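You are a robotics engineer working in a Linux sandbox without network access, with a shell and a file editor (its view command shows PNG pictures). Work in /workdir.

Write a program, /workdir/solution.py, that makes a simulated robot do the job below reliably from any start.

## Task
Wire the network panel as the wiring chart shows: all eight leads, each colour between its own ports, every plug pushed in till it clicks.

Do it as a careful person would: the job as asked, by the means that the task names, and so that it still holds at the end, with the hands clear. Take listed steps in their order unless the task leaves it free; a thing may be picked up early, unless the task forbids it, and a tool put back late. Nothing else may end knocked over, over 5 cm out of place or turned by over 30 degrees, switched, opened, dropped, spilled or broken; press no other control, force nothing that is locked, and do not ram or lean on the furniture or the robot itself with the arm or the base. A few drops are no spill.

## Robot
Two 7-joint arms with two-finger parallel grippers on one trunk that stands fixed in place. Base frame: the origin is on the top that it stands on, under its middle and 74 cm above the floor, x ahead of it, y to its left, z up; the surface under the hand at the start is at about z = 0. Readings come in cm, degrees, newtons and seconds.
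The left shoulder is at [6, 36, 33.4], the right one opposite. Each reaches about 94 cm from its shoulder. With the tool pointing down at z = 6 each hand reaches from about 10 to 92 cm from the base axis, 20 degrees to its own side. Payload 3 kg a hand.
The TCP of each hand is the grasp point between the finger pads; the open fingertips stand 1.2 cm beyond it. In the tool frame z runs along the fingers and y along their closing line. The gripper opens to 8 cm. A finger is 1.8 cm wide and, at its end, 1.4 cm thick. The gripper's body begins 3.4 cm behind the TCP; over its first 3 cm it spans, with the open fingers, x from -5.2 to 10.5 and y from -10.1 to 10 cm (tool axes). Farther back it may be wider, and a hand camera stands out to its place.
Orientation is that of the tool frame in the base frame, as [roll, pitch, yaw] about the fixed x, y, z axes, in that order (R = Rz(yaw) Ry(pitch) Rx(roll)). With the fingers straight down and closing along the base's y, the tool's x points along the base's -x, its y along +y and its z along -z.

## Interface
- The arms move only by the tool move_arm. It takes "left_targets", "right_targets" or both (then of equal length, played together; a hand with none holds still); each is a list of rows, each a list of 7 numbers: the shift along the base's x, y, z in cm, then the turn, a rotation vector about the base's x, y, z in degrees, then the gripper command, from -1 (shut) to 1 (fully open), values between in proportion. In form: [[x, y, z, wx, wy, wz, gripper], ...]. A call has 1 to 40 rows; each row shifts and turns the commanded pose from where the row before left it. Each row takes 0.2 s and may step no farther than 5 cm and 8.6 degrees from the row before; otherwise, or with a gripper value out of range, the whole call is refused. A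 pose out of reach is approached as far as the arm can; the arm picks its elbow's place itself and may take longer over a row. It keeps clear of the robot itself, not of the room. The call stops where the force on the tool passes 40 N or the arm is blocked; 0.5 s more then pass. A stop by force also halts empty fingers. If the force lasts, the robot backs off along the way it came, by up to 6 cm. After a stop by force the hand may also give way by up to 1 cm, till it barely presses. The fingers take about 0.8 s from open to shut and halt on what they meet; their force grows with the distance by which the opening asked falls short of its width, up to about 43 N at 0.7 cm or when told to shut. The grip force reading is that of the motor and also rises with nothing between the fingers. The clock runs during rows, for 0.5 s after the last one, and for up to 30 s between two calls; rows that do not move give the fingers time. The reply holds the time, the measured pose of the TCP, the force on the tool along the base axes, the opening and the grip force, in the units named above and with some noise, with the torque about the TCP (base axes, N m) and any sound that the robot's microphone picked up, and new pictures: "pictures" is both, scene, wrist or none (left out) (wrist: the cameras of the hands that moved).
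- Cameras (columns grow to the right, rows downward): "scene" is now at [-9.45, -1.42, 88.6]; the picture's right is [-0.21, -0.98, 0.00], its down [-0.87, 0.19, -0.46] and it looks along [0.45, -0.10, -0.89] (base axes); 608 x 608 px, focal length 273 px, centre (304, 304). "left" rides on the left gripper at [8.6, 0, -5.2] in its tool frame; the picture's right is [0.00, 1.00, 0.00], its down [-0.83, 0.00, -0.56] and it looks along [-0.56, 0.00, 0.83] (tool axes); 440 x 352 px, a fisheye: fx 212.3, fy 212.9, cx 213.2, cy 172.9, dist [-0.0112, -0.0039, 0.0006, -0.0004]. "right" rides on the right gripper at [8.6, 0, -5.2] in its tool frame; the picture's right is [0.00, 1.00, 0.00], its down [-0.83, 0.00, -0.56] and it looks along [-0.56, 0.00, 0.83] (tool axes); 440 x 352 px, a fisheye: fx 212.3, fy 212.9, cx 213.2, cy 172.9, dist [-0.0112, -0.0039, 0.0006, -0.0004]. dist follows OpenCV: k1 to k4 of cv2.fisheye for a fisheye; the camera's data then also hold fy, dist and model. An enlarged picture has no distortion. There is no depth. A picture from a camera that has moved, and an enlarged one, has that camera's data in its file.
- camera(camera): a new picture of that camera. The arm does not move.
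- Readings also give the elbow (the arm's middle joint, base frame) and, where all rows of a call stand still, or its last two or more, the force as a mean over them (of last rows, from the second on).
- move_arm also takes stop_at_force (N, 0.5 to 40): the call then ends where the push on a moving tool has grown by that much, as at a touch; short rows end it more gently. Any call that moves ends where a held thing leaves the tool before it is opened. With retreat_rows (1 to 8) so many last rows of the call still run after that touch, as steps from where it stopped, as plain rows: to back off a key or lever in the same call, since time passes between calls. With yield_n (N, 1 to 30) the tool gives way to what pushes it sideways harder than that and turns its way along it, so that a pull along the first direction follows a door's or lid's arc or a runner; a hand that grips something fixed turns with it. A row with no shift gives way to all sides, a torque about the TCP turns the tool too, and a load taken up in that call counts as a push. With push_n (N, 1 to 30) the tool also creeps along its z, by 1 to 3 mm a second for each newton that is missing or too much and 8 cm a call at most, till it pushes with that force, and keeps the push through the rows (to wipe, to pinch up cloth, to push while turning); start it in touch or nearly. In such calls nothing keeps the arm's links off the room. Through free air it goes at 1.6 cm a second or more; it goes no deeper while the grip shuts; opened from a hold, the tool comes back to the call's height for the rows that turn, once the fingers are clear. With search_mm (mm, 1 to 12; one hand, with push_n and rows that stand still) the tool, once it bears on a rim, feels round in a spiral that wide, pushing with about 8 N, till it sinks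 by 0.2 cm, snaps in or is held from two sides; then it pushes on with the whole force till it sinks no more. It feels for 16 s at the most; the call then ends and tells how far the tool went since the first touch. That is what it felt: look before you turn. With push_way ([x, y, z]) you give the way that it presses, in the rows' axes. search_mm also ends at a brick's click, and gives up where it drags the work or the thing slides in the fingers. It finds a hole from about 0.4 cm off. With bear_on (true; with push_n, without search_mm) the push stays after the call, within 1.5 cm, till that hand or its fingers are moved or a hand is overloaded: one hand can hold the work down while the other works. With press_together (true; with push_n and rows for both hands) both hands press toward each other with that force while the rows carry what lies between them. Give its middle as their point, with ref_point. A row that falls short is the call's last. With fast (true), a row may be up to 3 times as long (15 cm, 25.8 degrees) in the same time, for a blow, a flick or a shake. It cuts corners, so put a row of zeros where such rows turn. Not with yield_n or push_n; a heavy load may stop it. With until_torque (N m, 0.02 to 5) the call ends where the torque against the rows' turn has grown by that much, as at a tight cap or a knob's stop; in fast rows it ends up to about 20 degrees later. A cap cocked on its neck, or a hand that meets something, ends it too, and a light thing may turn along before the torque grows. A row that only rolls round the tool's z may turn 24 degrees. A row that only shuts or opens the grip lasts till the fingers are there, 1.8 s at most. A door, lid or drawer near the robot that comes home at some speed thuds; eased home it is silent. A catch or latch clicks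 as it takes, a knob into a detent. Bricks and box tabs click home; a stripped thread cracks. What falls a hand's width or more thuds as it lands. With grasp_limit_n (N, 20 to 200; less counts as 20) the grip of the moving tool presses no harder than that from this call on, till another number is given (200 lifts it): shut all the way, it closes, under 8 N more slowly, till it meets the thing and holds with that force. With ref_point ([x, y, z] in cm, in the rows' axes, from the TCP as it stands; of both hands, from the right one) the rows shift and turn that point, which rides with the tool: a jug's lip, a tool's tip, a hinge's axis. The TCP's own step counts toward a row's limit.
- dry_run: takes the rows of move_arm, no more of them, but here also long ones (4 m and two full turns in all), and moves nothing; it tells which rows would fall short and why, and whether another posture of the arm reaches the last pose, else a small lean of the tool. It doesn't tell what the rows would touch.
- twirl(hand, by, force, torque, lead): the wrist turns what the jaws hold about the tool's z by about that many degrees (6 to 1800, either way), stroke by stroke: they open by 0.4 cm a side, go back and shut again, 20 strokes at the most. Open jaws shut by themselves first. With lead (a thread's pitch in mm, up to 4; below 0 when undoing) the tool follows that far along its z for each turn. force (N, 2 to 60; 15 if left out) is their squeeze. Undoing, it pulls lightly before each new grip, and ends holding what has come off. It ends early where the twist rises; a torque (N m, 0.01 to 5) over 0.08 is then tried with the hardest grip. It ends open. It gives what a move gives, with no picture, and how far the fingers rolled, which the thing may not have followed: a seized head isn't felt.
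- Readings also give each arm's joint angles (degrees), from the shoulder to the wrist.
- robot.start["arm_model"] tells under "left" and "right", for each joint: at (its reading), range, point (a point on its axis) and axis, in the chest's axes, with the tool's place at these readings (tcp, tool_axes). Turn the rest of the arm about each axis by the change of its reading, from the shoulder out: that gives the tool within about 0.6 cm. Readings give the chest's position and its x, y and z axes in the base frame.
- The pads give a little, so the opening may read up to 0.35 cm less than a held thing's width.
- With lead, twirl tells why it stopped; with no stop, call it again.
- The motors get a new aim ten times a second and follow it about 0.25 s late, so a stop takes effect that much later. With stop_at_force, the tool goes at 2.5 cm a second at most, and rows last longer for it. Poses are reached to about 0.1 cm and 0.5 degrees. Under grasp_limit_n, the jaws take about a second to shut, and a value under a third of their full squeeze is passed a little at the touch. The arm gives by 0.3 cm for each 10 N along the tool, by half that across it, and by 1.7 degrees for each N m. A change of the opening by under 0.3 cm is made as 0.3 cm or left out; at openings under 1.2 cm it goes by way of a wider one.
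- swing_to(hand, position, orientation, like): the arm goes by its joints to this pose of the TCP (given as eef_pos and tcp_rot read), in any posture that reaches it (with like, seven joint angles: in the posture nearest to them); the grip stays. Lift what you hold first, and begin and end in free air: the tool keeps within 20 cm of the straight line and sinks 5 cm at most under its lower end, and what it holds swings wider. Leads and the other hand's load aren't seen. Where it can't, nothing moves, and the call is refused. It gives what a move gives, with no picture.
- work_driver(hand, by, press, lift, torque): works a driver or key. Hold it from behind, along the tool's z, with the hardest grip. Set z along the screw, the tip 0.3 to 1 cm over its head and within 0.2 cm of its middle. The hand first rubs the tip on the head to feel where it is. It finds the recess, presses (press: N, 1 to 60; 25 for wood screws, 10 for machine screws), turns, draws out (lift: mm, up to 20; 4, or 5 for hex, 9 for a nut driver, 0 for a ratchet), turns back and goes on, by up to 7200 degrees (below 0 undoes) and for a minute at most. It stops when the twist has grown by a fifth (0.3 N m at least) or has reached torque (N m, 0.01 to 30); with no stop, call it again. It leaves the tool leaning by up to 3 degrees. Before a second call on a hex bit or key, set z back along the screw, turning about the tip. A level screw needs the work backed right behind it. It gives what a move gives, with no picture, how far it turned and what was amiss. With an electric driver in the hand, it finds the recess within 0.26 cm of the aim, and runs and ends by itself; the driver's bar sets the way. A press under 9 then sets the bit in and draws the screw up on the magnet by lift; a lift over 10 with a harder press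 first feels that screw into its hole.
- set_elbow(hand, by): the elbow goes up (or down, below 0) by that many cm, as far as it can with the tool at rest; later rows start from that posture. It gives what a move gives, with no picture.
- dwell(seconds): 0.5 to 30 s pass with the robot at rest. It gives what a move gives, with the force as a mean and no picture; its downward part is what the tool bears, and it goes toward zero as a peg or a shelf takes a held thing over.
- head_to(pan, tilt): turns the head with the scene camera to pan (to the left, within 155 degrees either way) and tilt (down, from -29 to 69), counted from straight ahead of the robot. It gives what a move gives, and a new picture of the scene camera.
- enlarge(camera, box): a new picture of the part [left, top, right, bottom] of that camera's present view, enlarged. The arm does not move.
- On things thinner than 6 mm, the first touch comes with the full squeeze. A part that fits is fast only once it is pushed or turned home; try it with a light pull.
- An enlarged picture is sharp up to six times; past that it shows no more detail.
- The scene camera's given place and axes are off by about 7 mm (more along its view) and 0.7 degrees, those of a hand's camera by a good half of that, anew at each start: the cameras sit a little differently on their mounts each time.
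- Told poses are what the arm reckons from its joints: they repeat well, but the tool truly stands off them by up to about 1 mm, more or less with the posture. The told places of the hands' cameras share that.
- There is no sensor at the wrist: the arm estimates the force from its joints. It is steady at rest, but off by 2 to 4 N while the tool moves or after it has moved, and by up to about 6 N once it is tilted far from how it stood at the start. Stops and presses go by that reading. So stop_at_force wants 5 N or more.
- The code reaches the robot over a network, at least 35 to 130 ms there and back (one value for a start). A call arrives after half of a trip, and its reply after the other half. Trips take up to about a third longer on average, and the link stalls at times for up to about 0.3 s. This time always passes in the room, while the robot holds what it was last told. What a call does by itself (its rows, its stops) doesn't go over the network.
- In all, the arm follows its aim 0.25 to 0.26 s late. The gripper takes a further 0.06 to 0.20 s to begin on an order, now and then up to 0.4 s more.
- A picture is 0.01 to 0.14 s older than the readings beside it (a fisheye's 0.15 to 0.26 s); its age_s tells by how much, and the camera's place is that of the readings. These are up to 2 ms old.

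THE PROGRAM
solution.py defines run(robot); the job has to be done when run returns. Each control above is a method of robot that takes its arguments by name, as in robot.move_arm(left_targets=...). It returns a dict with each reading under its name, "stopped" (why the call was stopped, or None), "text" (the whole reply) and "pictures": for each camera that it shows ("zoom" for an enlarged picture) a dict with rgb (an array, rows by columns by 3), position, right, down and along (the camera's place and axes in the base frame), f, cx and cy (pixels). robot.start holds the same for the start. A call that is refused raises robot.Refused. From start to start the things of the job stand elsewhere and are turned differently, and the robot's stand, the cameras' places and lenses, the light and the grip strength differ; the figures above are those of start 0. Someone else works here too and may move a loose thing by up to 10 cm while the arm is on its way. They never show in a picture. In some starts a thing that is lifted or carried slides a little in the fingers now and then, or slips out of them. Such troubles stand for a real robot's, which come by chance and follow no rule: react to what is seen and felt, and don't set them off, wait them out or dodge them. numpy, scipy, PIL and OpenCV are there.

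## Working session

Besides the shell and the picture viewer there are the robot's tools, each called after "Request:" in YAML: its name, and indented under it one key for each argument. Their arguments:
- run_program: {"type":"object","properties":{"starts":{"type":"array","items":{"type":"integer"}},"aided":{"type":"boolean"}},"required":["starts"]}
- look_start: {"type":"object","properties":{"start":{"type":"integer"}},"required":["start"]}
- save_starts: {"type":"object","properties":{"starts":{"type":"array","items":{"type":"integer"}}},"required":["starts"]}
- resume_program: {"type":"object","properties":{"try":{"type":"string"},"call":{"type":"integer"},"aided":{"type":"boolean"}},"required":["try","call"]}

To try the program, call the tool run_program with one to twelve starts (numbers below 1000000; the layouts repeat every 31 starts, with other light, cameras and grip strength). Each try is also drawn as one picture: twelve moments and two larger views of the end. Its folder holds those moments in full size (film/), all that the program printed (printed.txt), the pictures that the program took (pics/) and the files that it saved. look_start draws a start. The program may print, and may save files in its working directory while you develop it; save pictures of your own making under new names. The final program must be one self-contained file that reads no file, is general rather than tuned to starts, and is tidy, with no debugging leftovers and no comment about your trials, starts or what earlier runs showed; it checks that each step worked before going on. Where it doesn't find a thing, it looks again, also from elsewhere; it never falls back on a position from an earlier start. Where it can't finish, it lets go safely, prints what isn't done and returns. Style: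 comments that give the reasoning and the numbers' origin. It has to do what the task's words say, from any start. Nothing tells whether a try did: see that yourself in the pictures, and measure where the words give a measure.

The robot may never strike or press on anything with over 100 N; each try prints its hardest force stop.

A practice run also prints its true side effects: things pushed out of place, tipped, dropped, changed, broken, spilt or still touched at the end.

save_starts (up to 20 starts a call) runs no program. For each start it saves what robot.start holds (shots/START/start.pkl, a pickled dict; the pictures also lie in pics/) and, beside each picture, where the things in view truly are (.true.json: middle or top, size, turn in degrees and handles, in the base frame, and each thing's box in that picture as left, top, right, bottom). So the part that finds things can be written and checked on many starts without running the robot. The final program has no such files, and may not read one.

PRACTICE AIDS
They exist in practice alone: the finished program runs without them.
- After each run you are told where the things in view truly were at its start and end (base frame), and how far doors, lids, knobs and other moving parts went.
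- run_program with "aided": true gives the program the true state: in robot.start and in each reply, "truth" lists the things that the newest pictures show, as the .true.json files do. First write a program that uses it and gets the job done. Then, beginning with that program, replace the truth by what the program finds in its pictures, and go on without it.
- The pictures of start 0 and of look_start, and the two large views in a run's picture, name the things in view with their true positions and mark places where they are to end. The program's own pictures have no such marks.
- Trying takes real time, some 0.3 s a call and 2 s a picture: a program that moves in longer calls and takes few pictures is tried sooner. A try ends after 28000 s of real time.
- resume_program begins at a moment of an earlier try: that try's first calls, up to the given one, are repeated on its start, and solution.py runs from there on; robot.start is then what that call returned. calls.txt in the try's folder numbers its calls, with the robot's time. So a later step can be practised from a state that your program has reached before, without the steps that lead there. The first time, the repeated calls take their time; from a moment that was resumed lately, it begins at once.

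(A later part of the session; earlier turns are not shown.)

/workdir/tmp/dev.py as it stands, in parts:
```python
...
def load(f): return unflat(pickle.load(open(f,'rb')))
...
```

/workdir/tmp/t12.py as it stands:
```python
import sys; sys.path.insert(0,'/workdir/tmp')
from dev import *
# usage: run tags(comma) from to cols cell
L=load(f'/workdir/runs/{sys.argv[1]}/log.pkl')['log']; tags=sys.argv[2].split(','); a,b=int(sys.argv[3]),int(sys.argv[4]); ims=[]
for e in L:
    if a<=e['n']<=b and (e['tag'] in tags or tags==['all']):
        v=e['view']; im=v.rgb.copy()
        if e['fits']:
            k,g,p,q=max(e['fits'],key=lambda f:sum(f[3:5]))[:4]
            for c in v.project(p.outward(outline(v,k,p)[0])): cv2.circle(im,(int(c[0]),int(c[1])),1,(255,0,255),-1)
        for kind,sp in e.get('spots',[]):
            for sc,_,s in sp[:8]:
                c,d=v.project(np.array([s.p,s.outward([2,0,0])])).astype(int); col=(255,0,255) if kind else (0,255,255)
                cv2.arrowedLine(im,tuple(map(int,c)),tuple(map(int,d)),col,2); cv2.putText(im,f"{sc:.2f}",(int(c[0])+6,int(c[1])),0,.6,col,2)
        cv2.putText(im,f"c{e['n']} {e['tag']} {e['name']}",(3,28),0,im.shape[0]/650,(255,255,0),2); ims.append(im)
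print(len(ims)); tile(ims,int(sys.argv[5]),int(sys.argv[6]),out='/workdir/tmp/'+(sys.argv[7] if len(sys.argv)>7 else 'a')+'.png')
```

View /workdir/runs/023_start68/film.png

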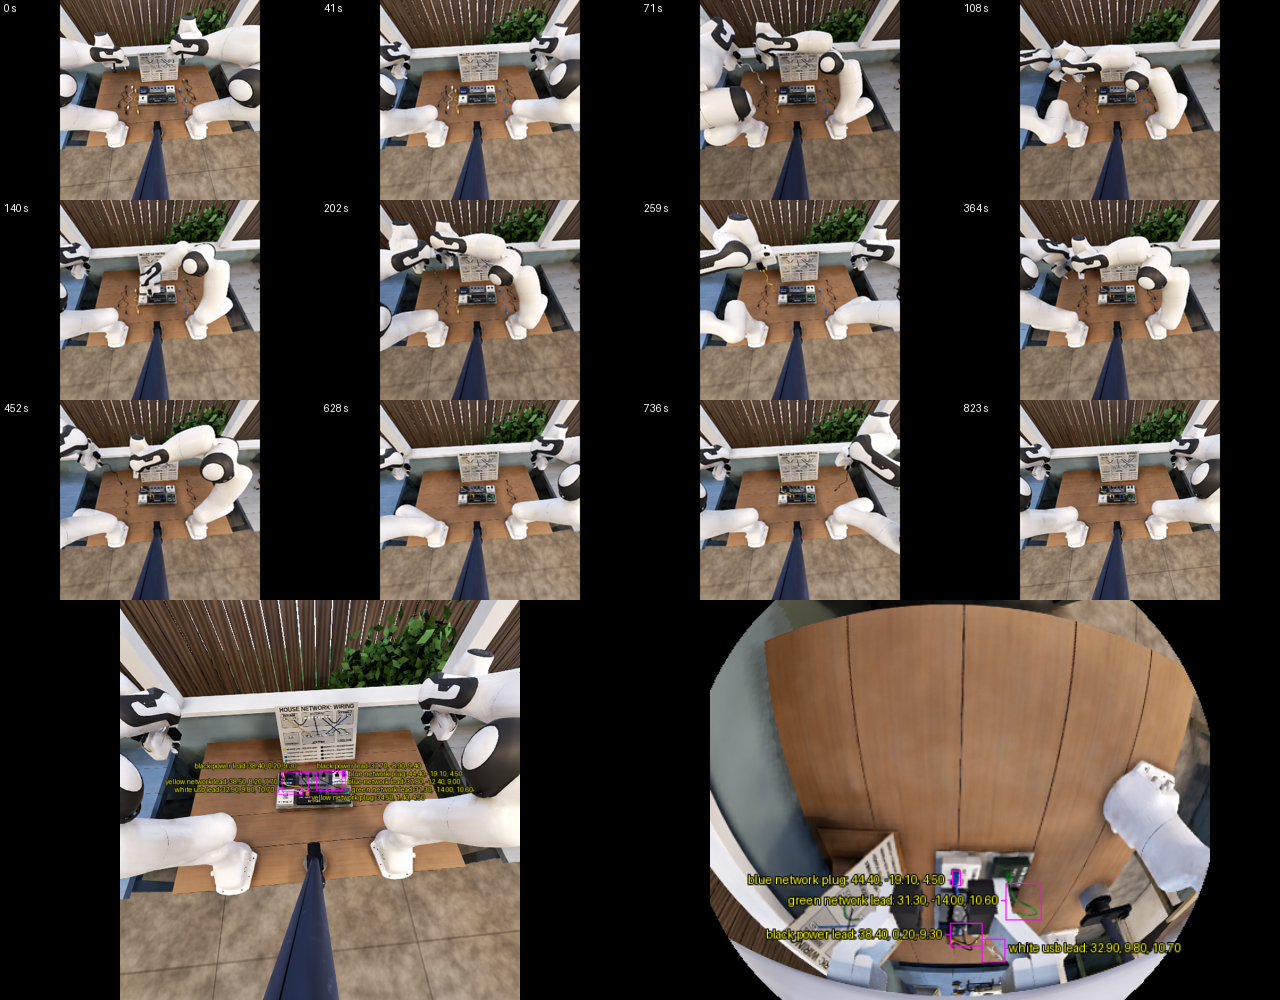

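```bash
cd /workdir && grep -n -E "c15[0-9]\]|c39[0-9]\]|c40[0-2]\]|c57[0-8]\]|c88[0-9]\]|c68[5-9]\]" runs/023_start62/printed.txt | cut -c1-260; cat tmp/kin.py; python -c "
import numpy as np; np.set_printoptions(suppress=True,precision=1); print(np.load('tmp/panels.npy'))"
```

```text
41:[231s c150] no reach escorted {'right': [26.0, -25.0, 10.0], 'left': [26.0, -10.0, 16.0]}
42:[231s c151] no reach escorted {'right': [26.0, -25.0, 10.0], 'left': [32.0, -11.0, 16.0]}
43:[231s c152] no reach escorted {'right': [26.0, -25.0, 10.0], 'left': [26.0, -9.0, 16.0]}
44:[231s c153] no reach escorted {'right': [26.0, -25.0, 10.0], 'left': [32.0, -10.0, 16.0]}
45:[238s c154]   text: right hand out of reach, approached as far as the arm can: row 11 (row 11: joint 2, 4 at its end (1 is at the shoulder); short by 4.5 cm and 0.0 degrees)
46:[238s c154] short carry_to_port right [ 25.9 -24.9  10.5] [ 1.9  4.1 13.3] [-10. -10. -88.] [152 -58 -90 129 -49  56 -47] [ -37  -98   60  174   79  112 -116]
47:[238s c154] short carry_to_port left [ 32.2 -10.   16.3] [ 0. -0.  7.] [-0. -0. -0.] [152 -58 -90 129 -49  56 -47] [ -37  -98   60  174   79  112 -116]
49:[240s c158]  holds {'left': ('lan', True), 'right': ('lan', True)}
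50:[240s c159] no reach escorted {'right': [26.0, -25.0, 10.0], 'left': [26.0, -10.0, 16.0]}
123:[546s c393]  hang right [-0.7  0.5 17.7] ax[-9. 23.] hd-151 [(0.86, 0.72, 0.82, 0.03)] [0.71, 0.35, 0.34, 0.35, 0.72, 0.72]
124:[546s c393]  twist 60 > 60 cost 0.6 roll 0 entry 0 crowd 0.0 0.0
125:[554s c397]   shut 1.44
126:[556s c398]   text: right hand out of reach, approached as far as the arm can: row 5 (row 5: joint 5, 6 at its end (1 is at the shoulder); short by 0.9 cm and 8.0 degrees)
127:[556s c398] short take_hanging right [43.6 20.  27.2] [-0.5  4.4 -3.2] [ 19.   9. -41.] [-16 -26  15 144  14  73 -95] [  39   44   29   71  164  -33 -162]
128:[556s c398] short take_hanging left [43.6 34.  27.2] [-1.4 -0.8  4.9] [13. 11.  2.] [-16 -26  15 144  14  73 -95] [  39   44   29   71  164  -33 -162]
130:[557s c401]  holds {'left': ('lan', False), 'right': ('lan', True)}
131:[558s c402]   text: right hand out of reach, approached as far as the arm can: row 2 (row 2: joint 5, 6 at its end (1 is at the shoulder); short by 0.9 cm and 7.0 degrees)
132:[558s c402] short hand_over left [42.4 30.9 12.3] [-0.2  2.4 19.2] [30. 10. -1.] [-15 -27  14 146  16  70 -98] [  38   43   29   71  164  -33 -162]
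133:[558s c402] short hand_over right [42.4 21.7 29.1] [ 0.7  2.5 -5. ] [ 46.  -1. -42.] [-15 -27  14 146  16  70 -98] [  38   43   29   71  164  -33 -162]
224:[792s c571]   text: left hand out of reach, approached as far as the arm can: row 2 (row 2: the arm would meet the other arm; short by 1.2 cm and 0.0 degrees)
225:[792s c571] short take_hanging left [41.6 23.6 12.5] [-3.4  3.5 -0.3] [-0. -0.  0.] [  3 -10  19 171  32  12 -30] [ 12  22  46 103  -6  50 -28]
227:[795s c574] STOP stopped in row 6 (right hand): the force on the tool passed its limit at 40 N (the readings are from after the
228:[795s c574]   text: 
229:[795s c574] short park left [46. 52. 32.] [ -8.7 -24.   -6.1] [-10.  -2.  69.] [  2 -42  13 169  19  45 -21] [ 12  23  47 103  -5  51 -29]
230:[796s c575] STOP stopped in row 2 (right hand): the force on the tool passed its limit at 40 N (the readings are from after the
231:[796s c575]   text: 
232:[796s c575] short park left [37.3 28.  30. ] [-0.2  0.1 -3. ] [ 0.  0. -0.] [  2 -44  13 168  18  48 -20] [ 12  22  47 103  -5  51 -29]
233:[796s c577]  holds {'right': ('lan across', False)}
234:[798s c578] STOP stopped in row 7 (left hand): the force on the tool passed its limit at 40 N (the readings are from after the 
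235:[798s c578]   text: 
236:[798s c578] short dangle right [37.6 22.6 31. ] [ 4.5 -2.6  0.2] [-12. -29.  26.] [  4 -46   8 171  20  46 -27] [ 10  24  49 102   1  52 -29]
267:[967s c685]  hang right [ 1.6  0.3 18.6] ax[ 10. -17.] hd-66 [(0.87, 0.77, 0.8, 0.06)] [0.56, 0.77, 0.77, 0.77, 0.48, 0.45]
268:[971s c687]   text: right hand out of reach, approached as far as the arm can: row 4 (row 4: the arm would meet the other arm; short by 0.7 cm and 0.0 degrees)
269:[971s c687] short take_hanging right [44.8 27.  22.8] [-1.7 -1.5 -0.1] [-0.  0.  0.] [ 10 -40  -2 157   5  33 -94] [ 22  38  43  95 -23  45 -47]
326:[1259s c880] no reach escorted {'left': [26.0, -12.0, 11.0], 'right': [32.0, -26.0, 16.0]}
327:[1259s c881] no reach escorted {'left': [26.0, -12.0, 11.0], 'right': [26.0, -28.0, 16.0]}
328:[1266s c884]   grip left [-0.15 -0.07 -1.99] 0.87
329:[1266s c885]   port [-0.    0.09]
330:[1270s c887]    press 20  off [ 0.03 -0.01] depth 1.3 [-0.2  0.1  0.1] SNAP
331:[1273s c889] STOP stopped in row 4 (right hand): the force on the tool passed its limit at 40 N (the readings are from after the
332:[1273s c889]   text: 
333:[1273s c889] short park left [46. 52. 32.] [-15.6 -63.3 -19.6] [-26.  26. -88.] [  25   29   32  116   14   58 -134] [  22  -25  -13  171   17   45 -136]
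import sys; sys.path.insert(0,'/workdir/tmp')
from dev import *
from scipy.optimize import least_squares
M=pickle.load(open('/workdir/shots/0/start.pkl','rb'))['arm_model']; CH=np.array([0,0,33.38])
def fk(h,q):
    m=M[h]; T=Pose(np.zeros(3),np.eye(3)); pts=[]; axes=[]
    for i in range(7):
        p=np.array(m['point'][i])+CH; a=np.array(m['axis'][i]); pts.append(T.outward(p)); axes.append(T.R@a)
        R=turn(unit(a)*(q[i]-m['at'][i])); T=T@Pose(p-R@p,R)
    return T@Pose(np.array(m['tcp'])+CH,np.array(m['tool_axes']).T),np.array(pts),np.array(axes)
def like(h,pose):
    s=SIDE[h]; b=heading_of(pose.p-[6,36*s,0]); tw=wrap(s*(heading_of(camera_side(pose))-b)-135)+135
    return np.array([-s*b,0,0,120,0,60,tw-180])
def ik(h,pose,q3=0,q0=None):
    q0=like(h,pose) if q0 is None else q0
    def f(q):
        T,_,_=fk(h,q); return np.concatenate([T.p-pose.p,turn_between(pose.R,T.R)*.5,[(q[2]-q3)*.1]])
    r=least_squares(f,q0); return r.x,np.linalg.norm(r.fun[:6])
def caps(h,q):
    T,p,a=fk(h,q); z=T.R[:,2]
    return {'upper':(p[0],p[3],6),'fore':(p[3],p[4],5.5),'j6':(p[4],T.p-20.7*z,5),'wrist':(T.p-11*z,T.p-26*z,4.4),
            'body':(T.outward([0,-8,-7]),T.outward([0,8,-7]),3.3),'fing':(T.outward([0,-4,-1]),T.outward([0,4,-1]),2),'cam':(T.outward([9,0,-6.5]),T.outward([-3.5,0,-6.5]),2)}
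def gap(ql,qr):
    t=np.linspace(0,1,12)[:,None]; best=(99,)
    for k,(a,b,r) in caps('left',ql).items():
        for l,(c,d,s) in caps('right',qr).items():
            g=np.linalg.norm((a+t*(b-a))[:,None]-(c+t*(d-c))[None],axis=2).min()-r-s
            best=min(best,(round(g,1),k,l))
    return best
if __name__=='__main__':
    print(gap([153.3, 20.6, -136.5, 153.4, 44.8, 46.9, -107.6],[27.7, 9.3, 23.1, 113.1, -2.0, 55.9, -38.6]))
    T,p,a=fk('left',[153.3, 20.6, -136.5, 153.4, 44.8, 46.9, -107.6]); print(T.p,p.round(1))
    T,p,a=fk('right',[27.7, 9.3, 23.1, 113.1, -2.0, 55.9, -38.6]); print(T.p,p.round(1))
[[ 26.2  -7.9  -1. ]
 [ 31.6 -14.5  11. ]
 [ 30.8  -8.1   1. ]
 [ 30.8 -11.6   3. ]
 [ 32.5  -8.7   1. ]
 [ 31.9   0.9   6. ]
 [ 35.5  -0.6  -1. ]
 [ 30.9 -13.8   6. ]
 [ 31.2 -11.6  -1. ]
 [ 31.2   1.    4. ]
 [ 28.2 -12.3  -1. ]
 [ 27.8  -3.    0. ]
 [ 24.8  -2.4  -3. ]
 [ 20.9 -14.5   6. ]
 [ 23.5 -16.4  -4. ]
 [ 28.5 -12.2   2. ]
 [ 32.2 -14.    8. ]
 [ 23.5 -10.8   2. ]
 [ 25.5  -0.7   1. ]
 [ 26.5  -3.7   1. ]]
```

```bash
cd /workdir && for s in 63 66 68; do python tmp/lg.py 023_start$s 0 2000 | sed -E 's/\| twist 0 > 0 cost [0-9.]+ roll [-0-9]+ entry [-0-9]+ crowd [0-9.]+ [0-9.]+ //g; s/\[\([^]]*\)\]//g; s/\| port \[[^]]*\] //g; s/SNAP\[[^]]*\]/SNAP/g; s/\| == [A-Z 0-9]+ R//g' ; echo; done
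```

```text
chart [21.8 -10.3 -3.4] 10.8 1.8 | 
42s == THERMOSTAT USB L usb 0  usb 0 | c35 gripped L usb lean 0 [54.2 18.2 1.6] 1.51  | c45 hang R [-0. -1. 15.8] ax[-2. 2.] hd-90  | gR(0.33,-2.11) 0.76 | c62 hang L [-0.3 0.9 6.6] ax[-5. -6.] hd-100  | gL(0.47,-2.36) 0.78 | gL(0.49,-2.3) 0.75 | p20 d0.88 t-0 SNAP | gR(0.35,-2.12) 0.8 | p20 d0.88 t-0 SNAP | panel [0.02 0.] -0.0 chart [21.8 -10.3] | 
138s == ROUTER LAN 2 L lan 0  lan 0 | c94 gripped R lan lean 0 [51.7 -45.2 1.8] 1.41  | c104 hang L [-1.5 -0.9 4.8] ax[-10. -10.] hd-56  | gL(0.11,-1.79) 0.81 | c121 hang R [-2. -0.3 14.9] ax[-5. 16.] hd-124  | gR(0.19,-1.87) 0.85 | gR(0.15,-1.89) 0.86 | p20 d1.3 t-0 SNAP | gL(0.25,-1.77) 0.87 | p20 d1.28 t-0 SNAP | panel [0.04 0.] -0.0 chart [21.8 -10.3] | 
236s == MODEM LAN L lan 0  lan 0 | c152 gripped L lan lean 0 [51.2 11.6 1.7] 1.41  | c162 hang R [-0.2 -0.5 16.2] ax[-2. 2.] hd-96  | gR(0.47,-2.16) 0.83 | c179 hang L [-0.7 -0. 6.3] ax[-4. -9.] hd-96  | gL(0.09,-2.25) 0.8 | gR(0.45,-2.12) 0.86 | p20 d1.27 t-0 SNAP | gL(0.23,-2.24) 0.88 | p20 d1.14 t-0 SNAP | panel [0.01 0.01] -0.0 chart [21.8 -10.3] | 
332s == ROUTER LAN 1 L lan 0  lan across -90 | c211 gripped R lan lean 0 [43.5 -38.8 1.8] 1.41  | no reach <genexpr> {'R': [36.0, -39.0, 42.0]} | c222 hang L [0. 0.1 6.3] ax[-2. -3.] hd-87  | gL(0.09,-1.95) 0.8 | c239 hang R [-1.7 -1. 16.9] ax[-7. 5.] hd-44  | twist 90 > 90 cost 0.3 roll -12 entry 0 crowd 0.0 0.0 | gR(0.23,-1.96) 0.84 | gL(0.29,-1.92) 0.86 | p20 d1.29 t-0 SNAP | gR(0.19,-1.92) 0.85 | p20 d1.27 t-0 SNAP | panel [0.02 0.02] -0.0 chart [21.8 -10.3] | 
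424s == SUPPLY B L power 0  power 0 | c270 gripped L power lean 0 [46. 33.1 1.7] 1.04  | c280 hang R [-0.4 -0.4 16.1] ax[-2. 2.] hd3  | gR(0.35,-1.96) 0.74 | c297 hang L [-0.9 -0.4 6.8] ax[-7. -7.] hd-20  | gL(0.11,-1.96) 0.78 | gR(0.35,-1.97) 0.82 | p20 d0.94 t-0 SNAP | gL(0.29,-1.93) 0.8 | p20 d0.92 t-0 SNAP | panel [-0.03 -0.01] -0.0 chart [21.7 -10.4] | 
520s == SUPPLY C L power 0  power 0 | c329 gripped L power lean 0 [58.2 13.5 1.7] 1.04  | c340 hang R [-0.4 -0.6 16.9] ax[3. -2.] hd-2  | gR(0.53,-2.01) 0.79 | c357 hang L [0. 0.3 6.7] ax[-1. -3.] hd-9  | gL(0.23,-2.17) 0.8 | gR(0.25,-1.88) 0.8 | p20 d0.91 t-0 SNAP | gL(0.31,-2.14) 0.82 | p20 d0.92 t-0 SNAP | panel [0.04 -0.01] -0.0 chart [21.8 -10.4] | 
622s == MODEM POWER L power 0  power 0 | c391 gripped R power lean 0 [35.2 -43. 1.7] 1.04  | c401 hang L [2.6 -0.7 5.5] ax[3. -7.] hd19  | gL(0.33,-2.11) 0.81 | c418 hang R [-0.1 0.9 16.8] ax[11. 15.] hd-3  | gR(0.27,-1.88) 0.8 | gL(0.43,-2.01) 0.81 | p20 d0.9 t-0 SNAP | gR(0.11,-1.83) 0.8 | p20 d0.91 t0 SNAP | panel [0.02 -0.] -0.0 chart [21.8 -10.3] | 
720s == SUPPLY D L power 0  power -55 | c442 !! the fingers closed to 1.04 cm | c470 joint 4 at its end (1 is at the shoulder); short by 0.6 cm a | short grip_lying R [26.9 -56.6 4.2] | c470 !! a hand fell short of its aim | c475 !! no part of the lead lies where it can be gripped | c480 !! the fingers closed to 1.04 cm | c510 gripped R None lean 0 [27.6 -56.7 1.5] 0.28  | laid out | c525 gripped R power lean 0 [50.7 -46.5 1.7] 1.04  | c536 hang L [-1.4 -0.3 6.2] ax[-7. 1.] hd9  | gL(0.87,-2.3) 0.79 | c542 !! the plug sits badly in the fingers | c557 hang R [-1.5 0.9 16.4] ax[-5. 12.] hd-2  | gR(0.27,-1.88) 0.8 | c574 hang L [-1. 0.5 6.9] ax[-3. -19.] hd3  | gL(0.51,-2.14) 0.8 | gR(-0.05,-1.82) 0.78 | p20 d0.69 t1 |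 p28 d0.86 t0 SNAP | gL(0.51,-2.09) 0.79 | p20 d0.91 t-0 SNAP | panel [-0.03 0.01] -0.0 chart [21.7 -10.3] | c598 !! all eight leads are plugged in | wall 2171 {'move_arm': 1672, 'enlarge': 282, 'dry_run': 51, 'dwell': 81, 'swing_to': 32}

chart [23.5 -3.9 -3.3] 2.0 -1.0 | 
41s == THERMOSTAT USB L usb 0  usb 0 | c35 gripped L usb lean 0 [54. 24.1 1.6] 1.51  | c45 hang R [-0. -1.2 16.2] ax[-1. 2.] hd-93  | gR(0.39,-1.89) 0.77 | c62 hang L [-0.4 0.4 6.6] ax[-4. -7.] hd-101  | gL(0.33,-2.11) 0.82 | gL(0.33,-2.21) 0.83 | p20 d0.77 t0 SNAP | gR(0.55,-1.93) 0.83 | p20 d0.94 t-0 SNAP | panel [-0.01 0.03] -0.0 chart [23.5 -3.9] | 
138s == ROUTER LAN 2 L lan 0  lan 0 | c94 gripped R lan lean 0 [45.7 -38.3 1.6] 1.4  | no reach <genexpr> {'R': [38.0, -38.0, 42.0]} | c105 hang L [0.7 -0. 6.2] ax[0. -2.] hd-87  | gL(0.37,-2.09) 0.81 | c122 hang R [-0.4 0.2 16.3] ax[-3. 10.] hd-83  | gR(0.17,-2.25) 0.85 | gR(0.25,-2.21) 0.86 | p20 d1.22 t-0 SNAP | gL(0.05,-2.07) 0.86 | p20 d1.23 t0 SNAP | panel [-0. 0.02] -0.0 chart [23.5 -3.9] | 
231s == MODEM LAN L lan 0  lan 0 | c153 gripped L lan lean 0 [39.5 15.7 1.5] 1.4  | c163 hang R [-0. -0.5 16.1] ax[-2. 2.] hd-92  | gR(0.65,-2.22) 0.82 | c180 hang L [-0.2 0.9 6.4] ax[-3. -6.] hd-99  | gL(1.13,-2.43) 0.78 | c186 !! the plug sits badly in the fingers | c200 hang L [-0.5 0.4 6.1] ax[-3. -7.] hd-99  | gL(0.73,-2.17) 0.81 | gR(0.57,-2.17) 0.85 | p20 d1.29 t-0 SNAP | gL(0.75,-2.24) 0.87 | p20 d0.83 t-1 | p28 d1.32 t-1 SNAP | panel [0.03 0.02] -0.0 chart [23.5 -3.9] | 
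355s == ROUTER LAN 1 L lan 0  lan 0 | c233 gripped R lan lean -25 [51.1 -33.1 1.5] 1.43  | c244 hang L [-0.1 0. 7.1] ax[-2. -3.] hd-88  | gL(0.17,-2.01) 0.82 | c256 the arm would meet the other arm; short by 0.4 cm and 1.0 de | short see_hanging R [38.5 18.5 32.6] | c258 the arm would meet the other arm; short by 0.6 cm and 4.0 de | short see_hanging R [51.4 18.4 32.6] | c261 hang R [-0.2 -0.9 17.] ax[-3. 17.] hd-82  | gR(0.41,-2.13) 0.85 | gL(0.13,-2.06) 0.88 | p20 d1.1 t0 SNAP | gR(0.45,-2.12) 0.85 | p20 d1.31 t-0 SNAP | panel [-0. 0.02] -0.0 chart [23.5 -3.9] | 
452s == SUPPLY B L power 0  power 0 | c292 gripped L power lean 0 [55.7 30.2 1.5] 1.05  | c302 hang R [-0.3 -0.5 16.3] ax[-4. 1.] hd1  | gR(0.19,-1.97) 0.81 | c314 the arm would meet the other arm; short by 1.9 cm and 3.0 de | short see_hanging L [43.5 35.6 23.] | c319 hang L [-0.7 0.6 6.5] ax[-4. -7.] hd1  | gL(0.93,-2.33) 0.81 | c325 !! the plug sits badly in the fingers | c340 hang L [-0.6 0.2 6.4] ax[-4. -7.] hd-20  | gL(0.81,-2.07) 0.79 | c346 !! the plug sits badly in the fingers | c361 hang L [-0.7 -0.4 6.2] ax[-4. -9.] hd17  | gL(0.37,-1.95) 0.81 | gR(0.31,-1.98) 0.78 | p20 d0.94 t-0 SNAP | gL(0.21,-2.02) 0.79 | p20 d0.97 t-0 SNAP | panel [-0. 0.02] -0.0 chart [23.5 -3.9] | 
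610s == SUPPLY C L power 0  power 0 | c394 gripped L power lean 0 [47.8 26.2 1.6] 1.05  | c405 hang R [-0.1 -1. 16.2] ax[-3. 0.] hd15  | gR(0.55,-2.19) 0.78 | c422 hang L [-1.1 0.3 6.9] ax[-8. -5.] hd-2  | gL(0.83,-2.06) 0.8 | c428 !! the plug sits badly in the fingers | c442 hang L [-0.9 0.1 6.8] ax[-8. -6.] hd2  | gL(1.01,-2.13) 0.8 | c448 !! the plug sits badly in the fingers | c462 hang L [-0.9 0.1 6.8] ax[-8. -6.] hd-19  | gL(0.53,-1.95) 0.83 | gR(0.01,-2.02) 0.71 | p20 d-0.07 t-0 | p20s d0.9 t1 SNAP | gL(0.37,-2.01) 0.82 | p20 d0.92 t-1 SNAP | panel [-0.04 0.02] -0.0 chart [23.5 -4.2] | 
766s == MODEM POWER L power 0  power 0 | c494 gripped R power lean 0 [60.1 -49.1 1.5] 1.05  | c505 hang L [0.3 0.8 6.3] ax[-1. -1.] hd-4  | gL(0.59,-2.09) 0.82 | c522 hang R [-0.9 0.1 16.6] ax[-8. 6.] hd3  | gR(0.35,-2.17) 0.82 | gL(0.47,-2.12) 0.78 | p20 d0.86 t-0 SNAP | gR(0.53,-2.21) 0.75 | p20 d0.09 t0 | p20s d1.05 t-0 SNAP | panel [0.03 0.02] -0.0 chart [23.5 -3.9] | 
868s == SUPPLY D L power 0  power 0 | c554 gripped R power lean -25 [55.8 -43.5 1.5] 1.05  | c564 hang L [0.1 -0.1 6.9] ax[-1. -1.] hd0  | c569 the arm would meet the other arm; short by 2.6 cm and 7.0 de | short take_hanging L [45. 33.2 25.9] | short take_hanging R [45. 19.2 25.9] | c569 !! a hand fell short of its aim | c583 hang R [-0.8 -0.4 17.2] ax[-12. 13.] hd-6  | gR(0.33,-1.9) 0.81 | gR(0.17,-1.84) 0.82 | p20 d0.92 t-0 SNAP | gL(0.05,-2.08) 0.78 | p20 d0.93 t0 SNAP | panel [0. 0.01] -0.0 chart [23.5 -3.9] | c606 !! all eight leads are plugged in | wall 2309 {'move_arm': 1818, 'enlarge': 306, 'dry_run': 15, 'dwell': 103, 'swing_to': 20}

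chart [23. -3.5 -3.5] -2.4 -0.4 | 
41s == THERMOSTAT USB L usb 0  usb 0 | c35 gripped L usb lean 0 [50.8 25.1 1.7] 1.47  | c52 hang R [-0. -0.8 16.3] ax[-2. 2.] hd-94  | gR(0.31,-2.05) 0.78 | c69 hang L [-0.6 -0.3 6.3] ax[-5. -9.] hd-99  | gL(-0.07,-2.15) 0.81 | gL(0.11,-2.18) 0.84 | p20 d1.02 t-1 SNAP | gR(0.67,-2.09) 0.79 | p20 d0.89 t-1 SNAP | panel [-0.01 -0.03] -0.0 chart [23. -3.6] | 
149s == ROUTER LAN 2 L lan 0  lan 0 | c101 gripped R lan lean 0 [54.1 -34.7 1.7] 1.4  | c112 hang L [-0.1 -0.2 6.2] ax[-2. -3.] hd-90  | gL(-0.09,-1.99) 0.79 | c129 hang R [-0.4 0.1 16.5] ax[-2. 10.] hd-82  | gR(0.43,-2.05) 0.83 | gR(0.53,-2.07) 0.84 | p20 d1.11 t-0 | p28 d1.36 t-1 SNAP | gL(0.01,-2.01) 0.82 | p20 d1.33 t-0 SNAP | panel [-0.01 -0.04] -0.0 chart [23. -3.6] | 
245s == MODEM LAN L lan across 90  lan 0 | c161 gripped L lan lean 0 [44.6 21. 1.7] 1.4  | c171 hang R [0. -0.4 14.8] ax[-2. 1.] hd-95  | gR(0.25,-2.02) 0.84 | c188 hang L [-2.1 0.8 5.9] ax[-8. -3.] hd-137  | twist -90 > -90 cost 0.2 roll 8 entry 2 crowd 0.0 0.3 | gL(-0.23,-2.14) 0.82 | gR(0.35,-2.08) 0.86 | p20 d0.88 t-0 | p28 d1.37 t-0 SNAP | gL(-0.19,-2.11) 0.85 | p20 d1.42 t-0 SNAP | panel [0.3 0.22] -1.0 chart [23. -3.7] | 
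339s == ROUTER LAN 1 L lan 0  lan 0 | c221 gripped R lan lean 0 [41.3 -28. 1.8] 1.4  | no reach <genexpr> {'R': [33.0, -28.0, 42.0]} | c232 hang L [0.7 0.3 6.3] ax[0. -2.] hd-88  | gL(0.25,-2.15) 0.82 | c249 hang R [-0.3 0.5 16.5] ax[-3. 9.] hd-80  | gR(0.21,-2.01) 0.85 | gL(0.09,-2.13) 0.83 | p20 d1.35 t0 SNAP | gR(0.25,-2.) 0.84 | p20 d0.86 t-0 | p28 d1.32 t-0 SNAP | panel [0.3 0.17] -1.0 chart [23. -3.8] | 
431s == SUPPLY B L power 0  power 0 | c281 gripped L power lean 0 [52.2 32. 1.8] 1.03  | c291 hang R [-0.2 -0.4 16.1] ax[-3. 1.] hd29  | gR(0.33,-1.91) 0.81 | c308 hang L [-1.5 -0.5 6.8] ax[-8. -8.] hd12  | gL(0.41,-2.03) 0.78 | gR(0.33,-1.92) 0.77 | p20 d0.86 t-0 SNAP | gL(0.13,-1.93) 0.8 | p20 d1.03 t-0 SNAP | panel [0.28 0.2] -1.0 chart [23. -3.7] | 
527s == SUPPLY C L power 0  power 0 | c340 gripped L power lean 0 [44.5 31.1 1.7] 1.03  | no reach <genexpr> {'L': [37.0, 30.0, 42.0]} | c358 hang R [-0.2 -0.3 16.1] ax[-3. 1.] hd23  | gR(0.29,-1.81) 0.81 | c375 hang L [-1.3 -0.4 6.8] ax[-8. -8.] hd11  | gL(0.33,-2.02) 0.79 | gR(0.31,-1.85) 0.74 | p20 d0.89 t-0 SNAP | gL(0.11,-1.97) 0.78 | p20 d1.02 t-1 SNAP | panel [0.29 0.24] -1.0 chart [23. -3.7] | 
631s == MODEM POWER L power 55  power -55 | c407 gripped R power lean 0 [54.6 -38.6 1.7] 1.03  | c417 hang L [0.2 0. 6.] ax[-1. -2.] hd-0  | gL(0.23,-1.95) 0.79 | c434 hang R [-0.8 0.6 16.7] ax[-8. 7.] hd21  | gR(0.05,-1.89) 0.81 | gL(0.23,-1.97) 0.77 | p20 d0.62 t0 | p28 d1.05 t0 SNAP | gR(0.15,-1.89) 0.84 | p20 d0.95 t0 SNAP | panel [0.28 0.2] -1.0 chart [23. -3.7] | 
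723s == SUPPLY D L power 0  power 0 | c466 gripped R power lean 0 [41.8 -36.5 1.8] 1.03  | no reach <genexpr> {'R': [34.0, -37.0, 42.0]} | c484 hang L [0.2 -0. 6.] ax[-0. -2.] hd4  | gL(0.07,-1.9) 0.78 | c501 hang R [-0.8 0.4 16.7] ax[-8. 6.] hd-13  | gR(0.07,-1.98) 0.8 | gR(-0.17,-1.97) 0.8 | p20 d0.95 t-0 SNAP | gL(0.05,-1.91) 0.8 | p20 d1.01 t-0 SNAP | panel [0.31 0.24] -1.0 chart [23. -3.7] | c524 !! all eight leads are plugged in | wall 1990 {'move_arm': 1585, 'enlarge': 249, 'dry_run': 14, 'dwell': 81, 'swing_to': 12}
```

```bash
cd /workdir && python tmp/t12.py 023_start62 pick,grip_lying 184 266 5 380; grep -E "c(22[0-6]|24[6-9]|25[01])\]" runs/023_start62/printed.txt | cut -c1-250; python -c "
import pickle; M=pickle.load(open('shots/0/start.pkl','rb'))['arm_model']; print(M['right']['range'], M['left']['range'])"
```

```text
21
[320s c226] STOP stopped in row 2 (right hand): the force on the tool passed its limit at 40 N (the readings are from after the
[320s c226]   text: 
[320s c226] short grip_lying right [ 35.5 -35.9   1.4] [ 0.  -0.   1.2] [ 0. -0. -0.] [ -12  -20  -10  141   -4   58 -109] [  22   16   -6  163   71    2 -198]
[347s c251] STOP stopped in row 3 (right hand): the force on the tool changed by as much as was asked; the commanded pose now l
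[347s c251]   text: 
[347s c251] short grip_lying right [ 32.9 -32.5   1.4] [0.1 0.  0.2] [ 0. -0. -0.] [ -12  -20  -10  141   -4   58 -109] [ -76  -51  116  164  103   46 -122]
[[-164.0, 164.0], [-99.0, 99.0], [-164.0, 164.0], [6.0, 174.0], [-164.0, 164.0], [-33.0, 179.0], [-209.0, 119.0]] [[-164.0, 164.0], [-99.0, 99.0], [-164.0, 164.0], [6.0, 174.0], [-164.0, 164.0], [-33.0, 179.0], [-209.0, 119.0]]
```

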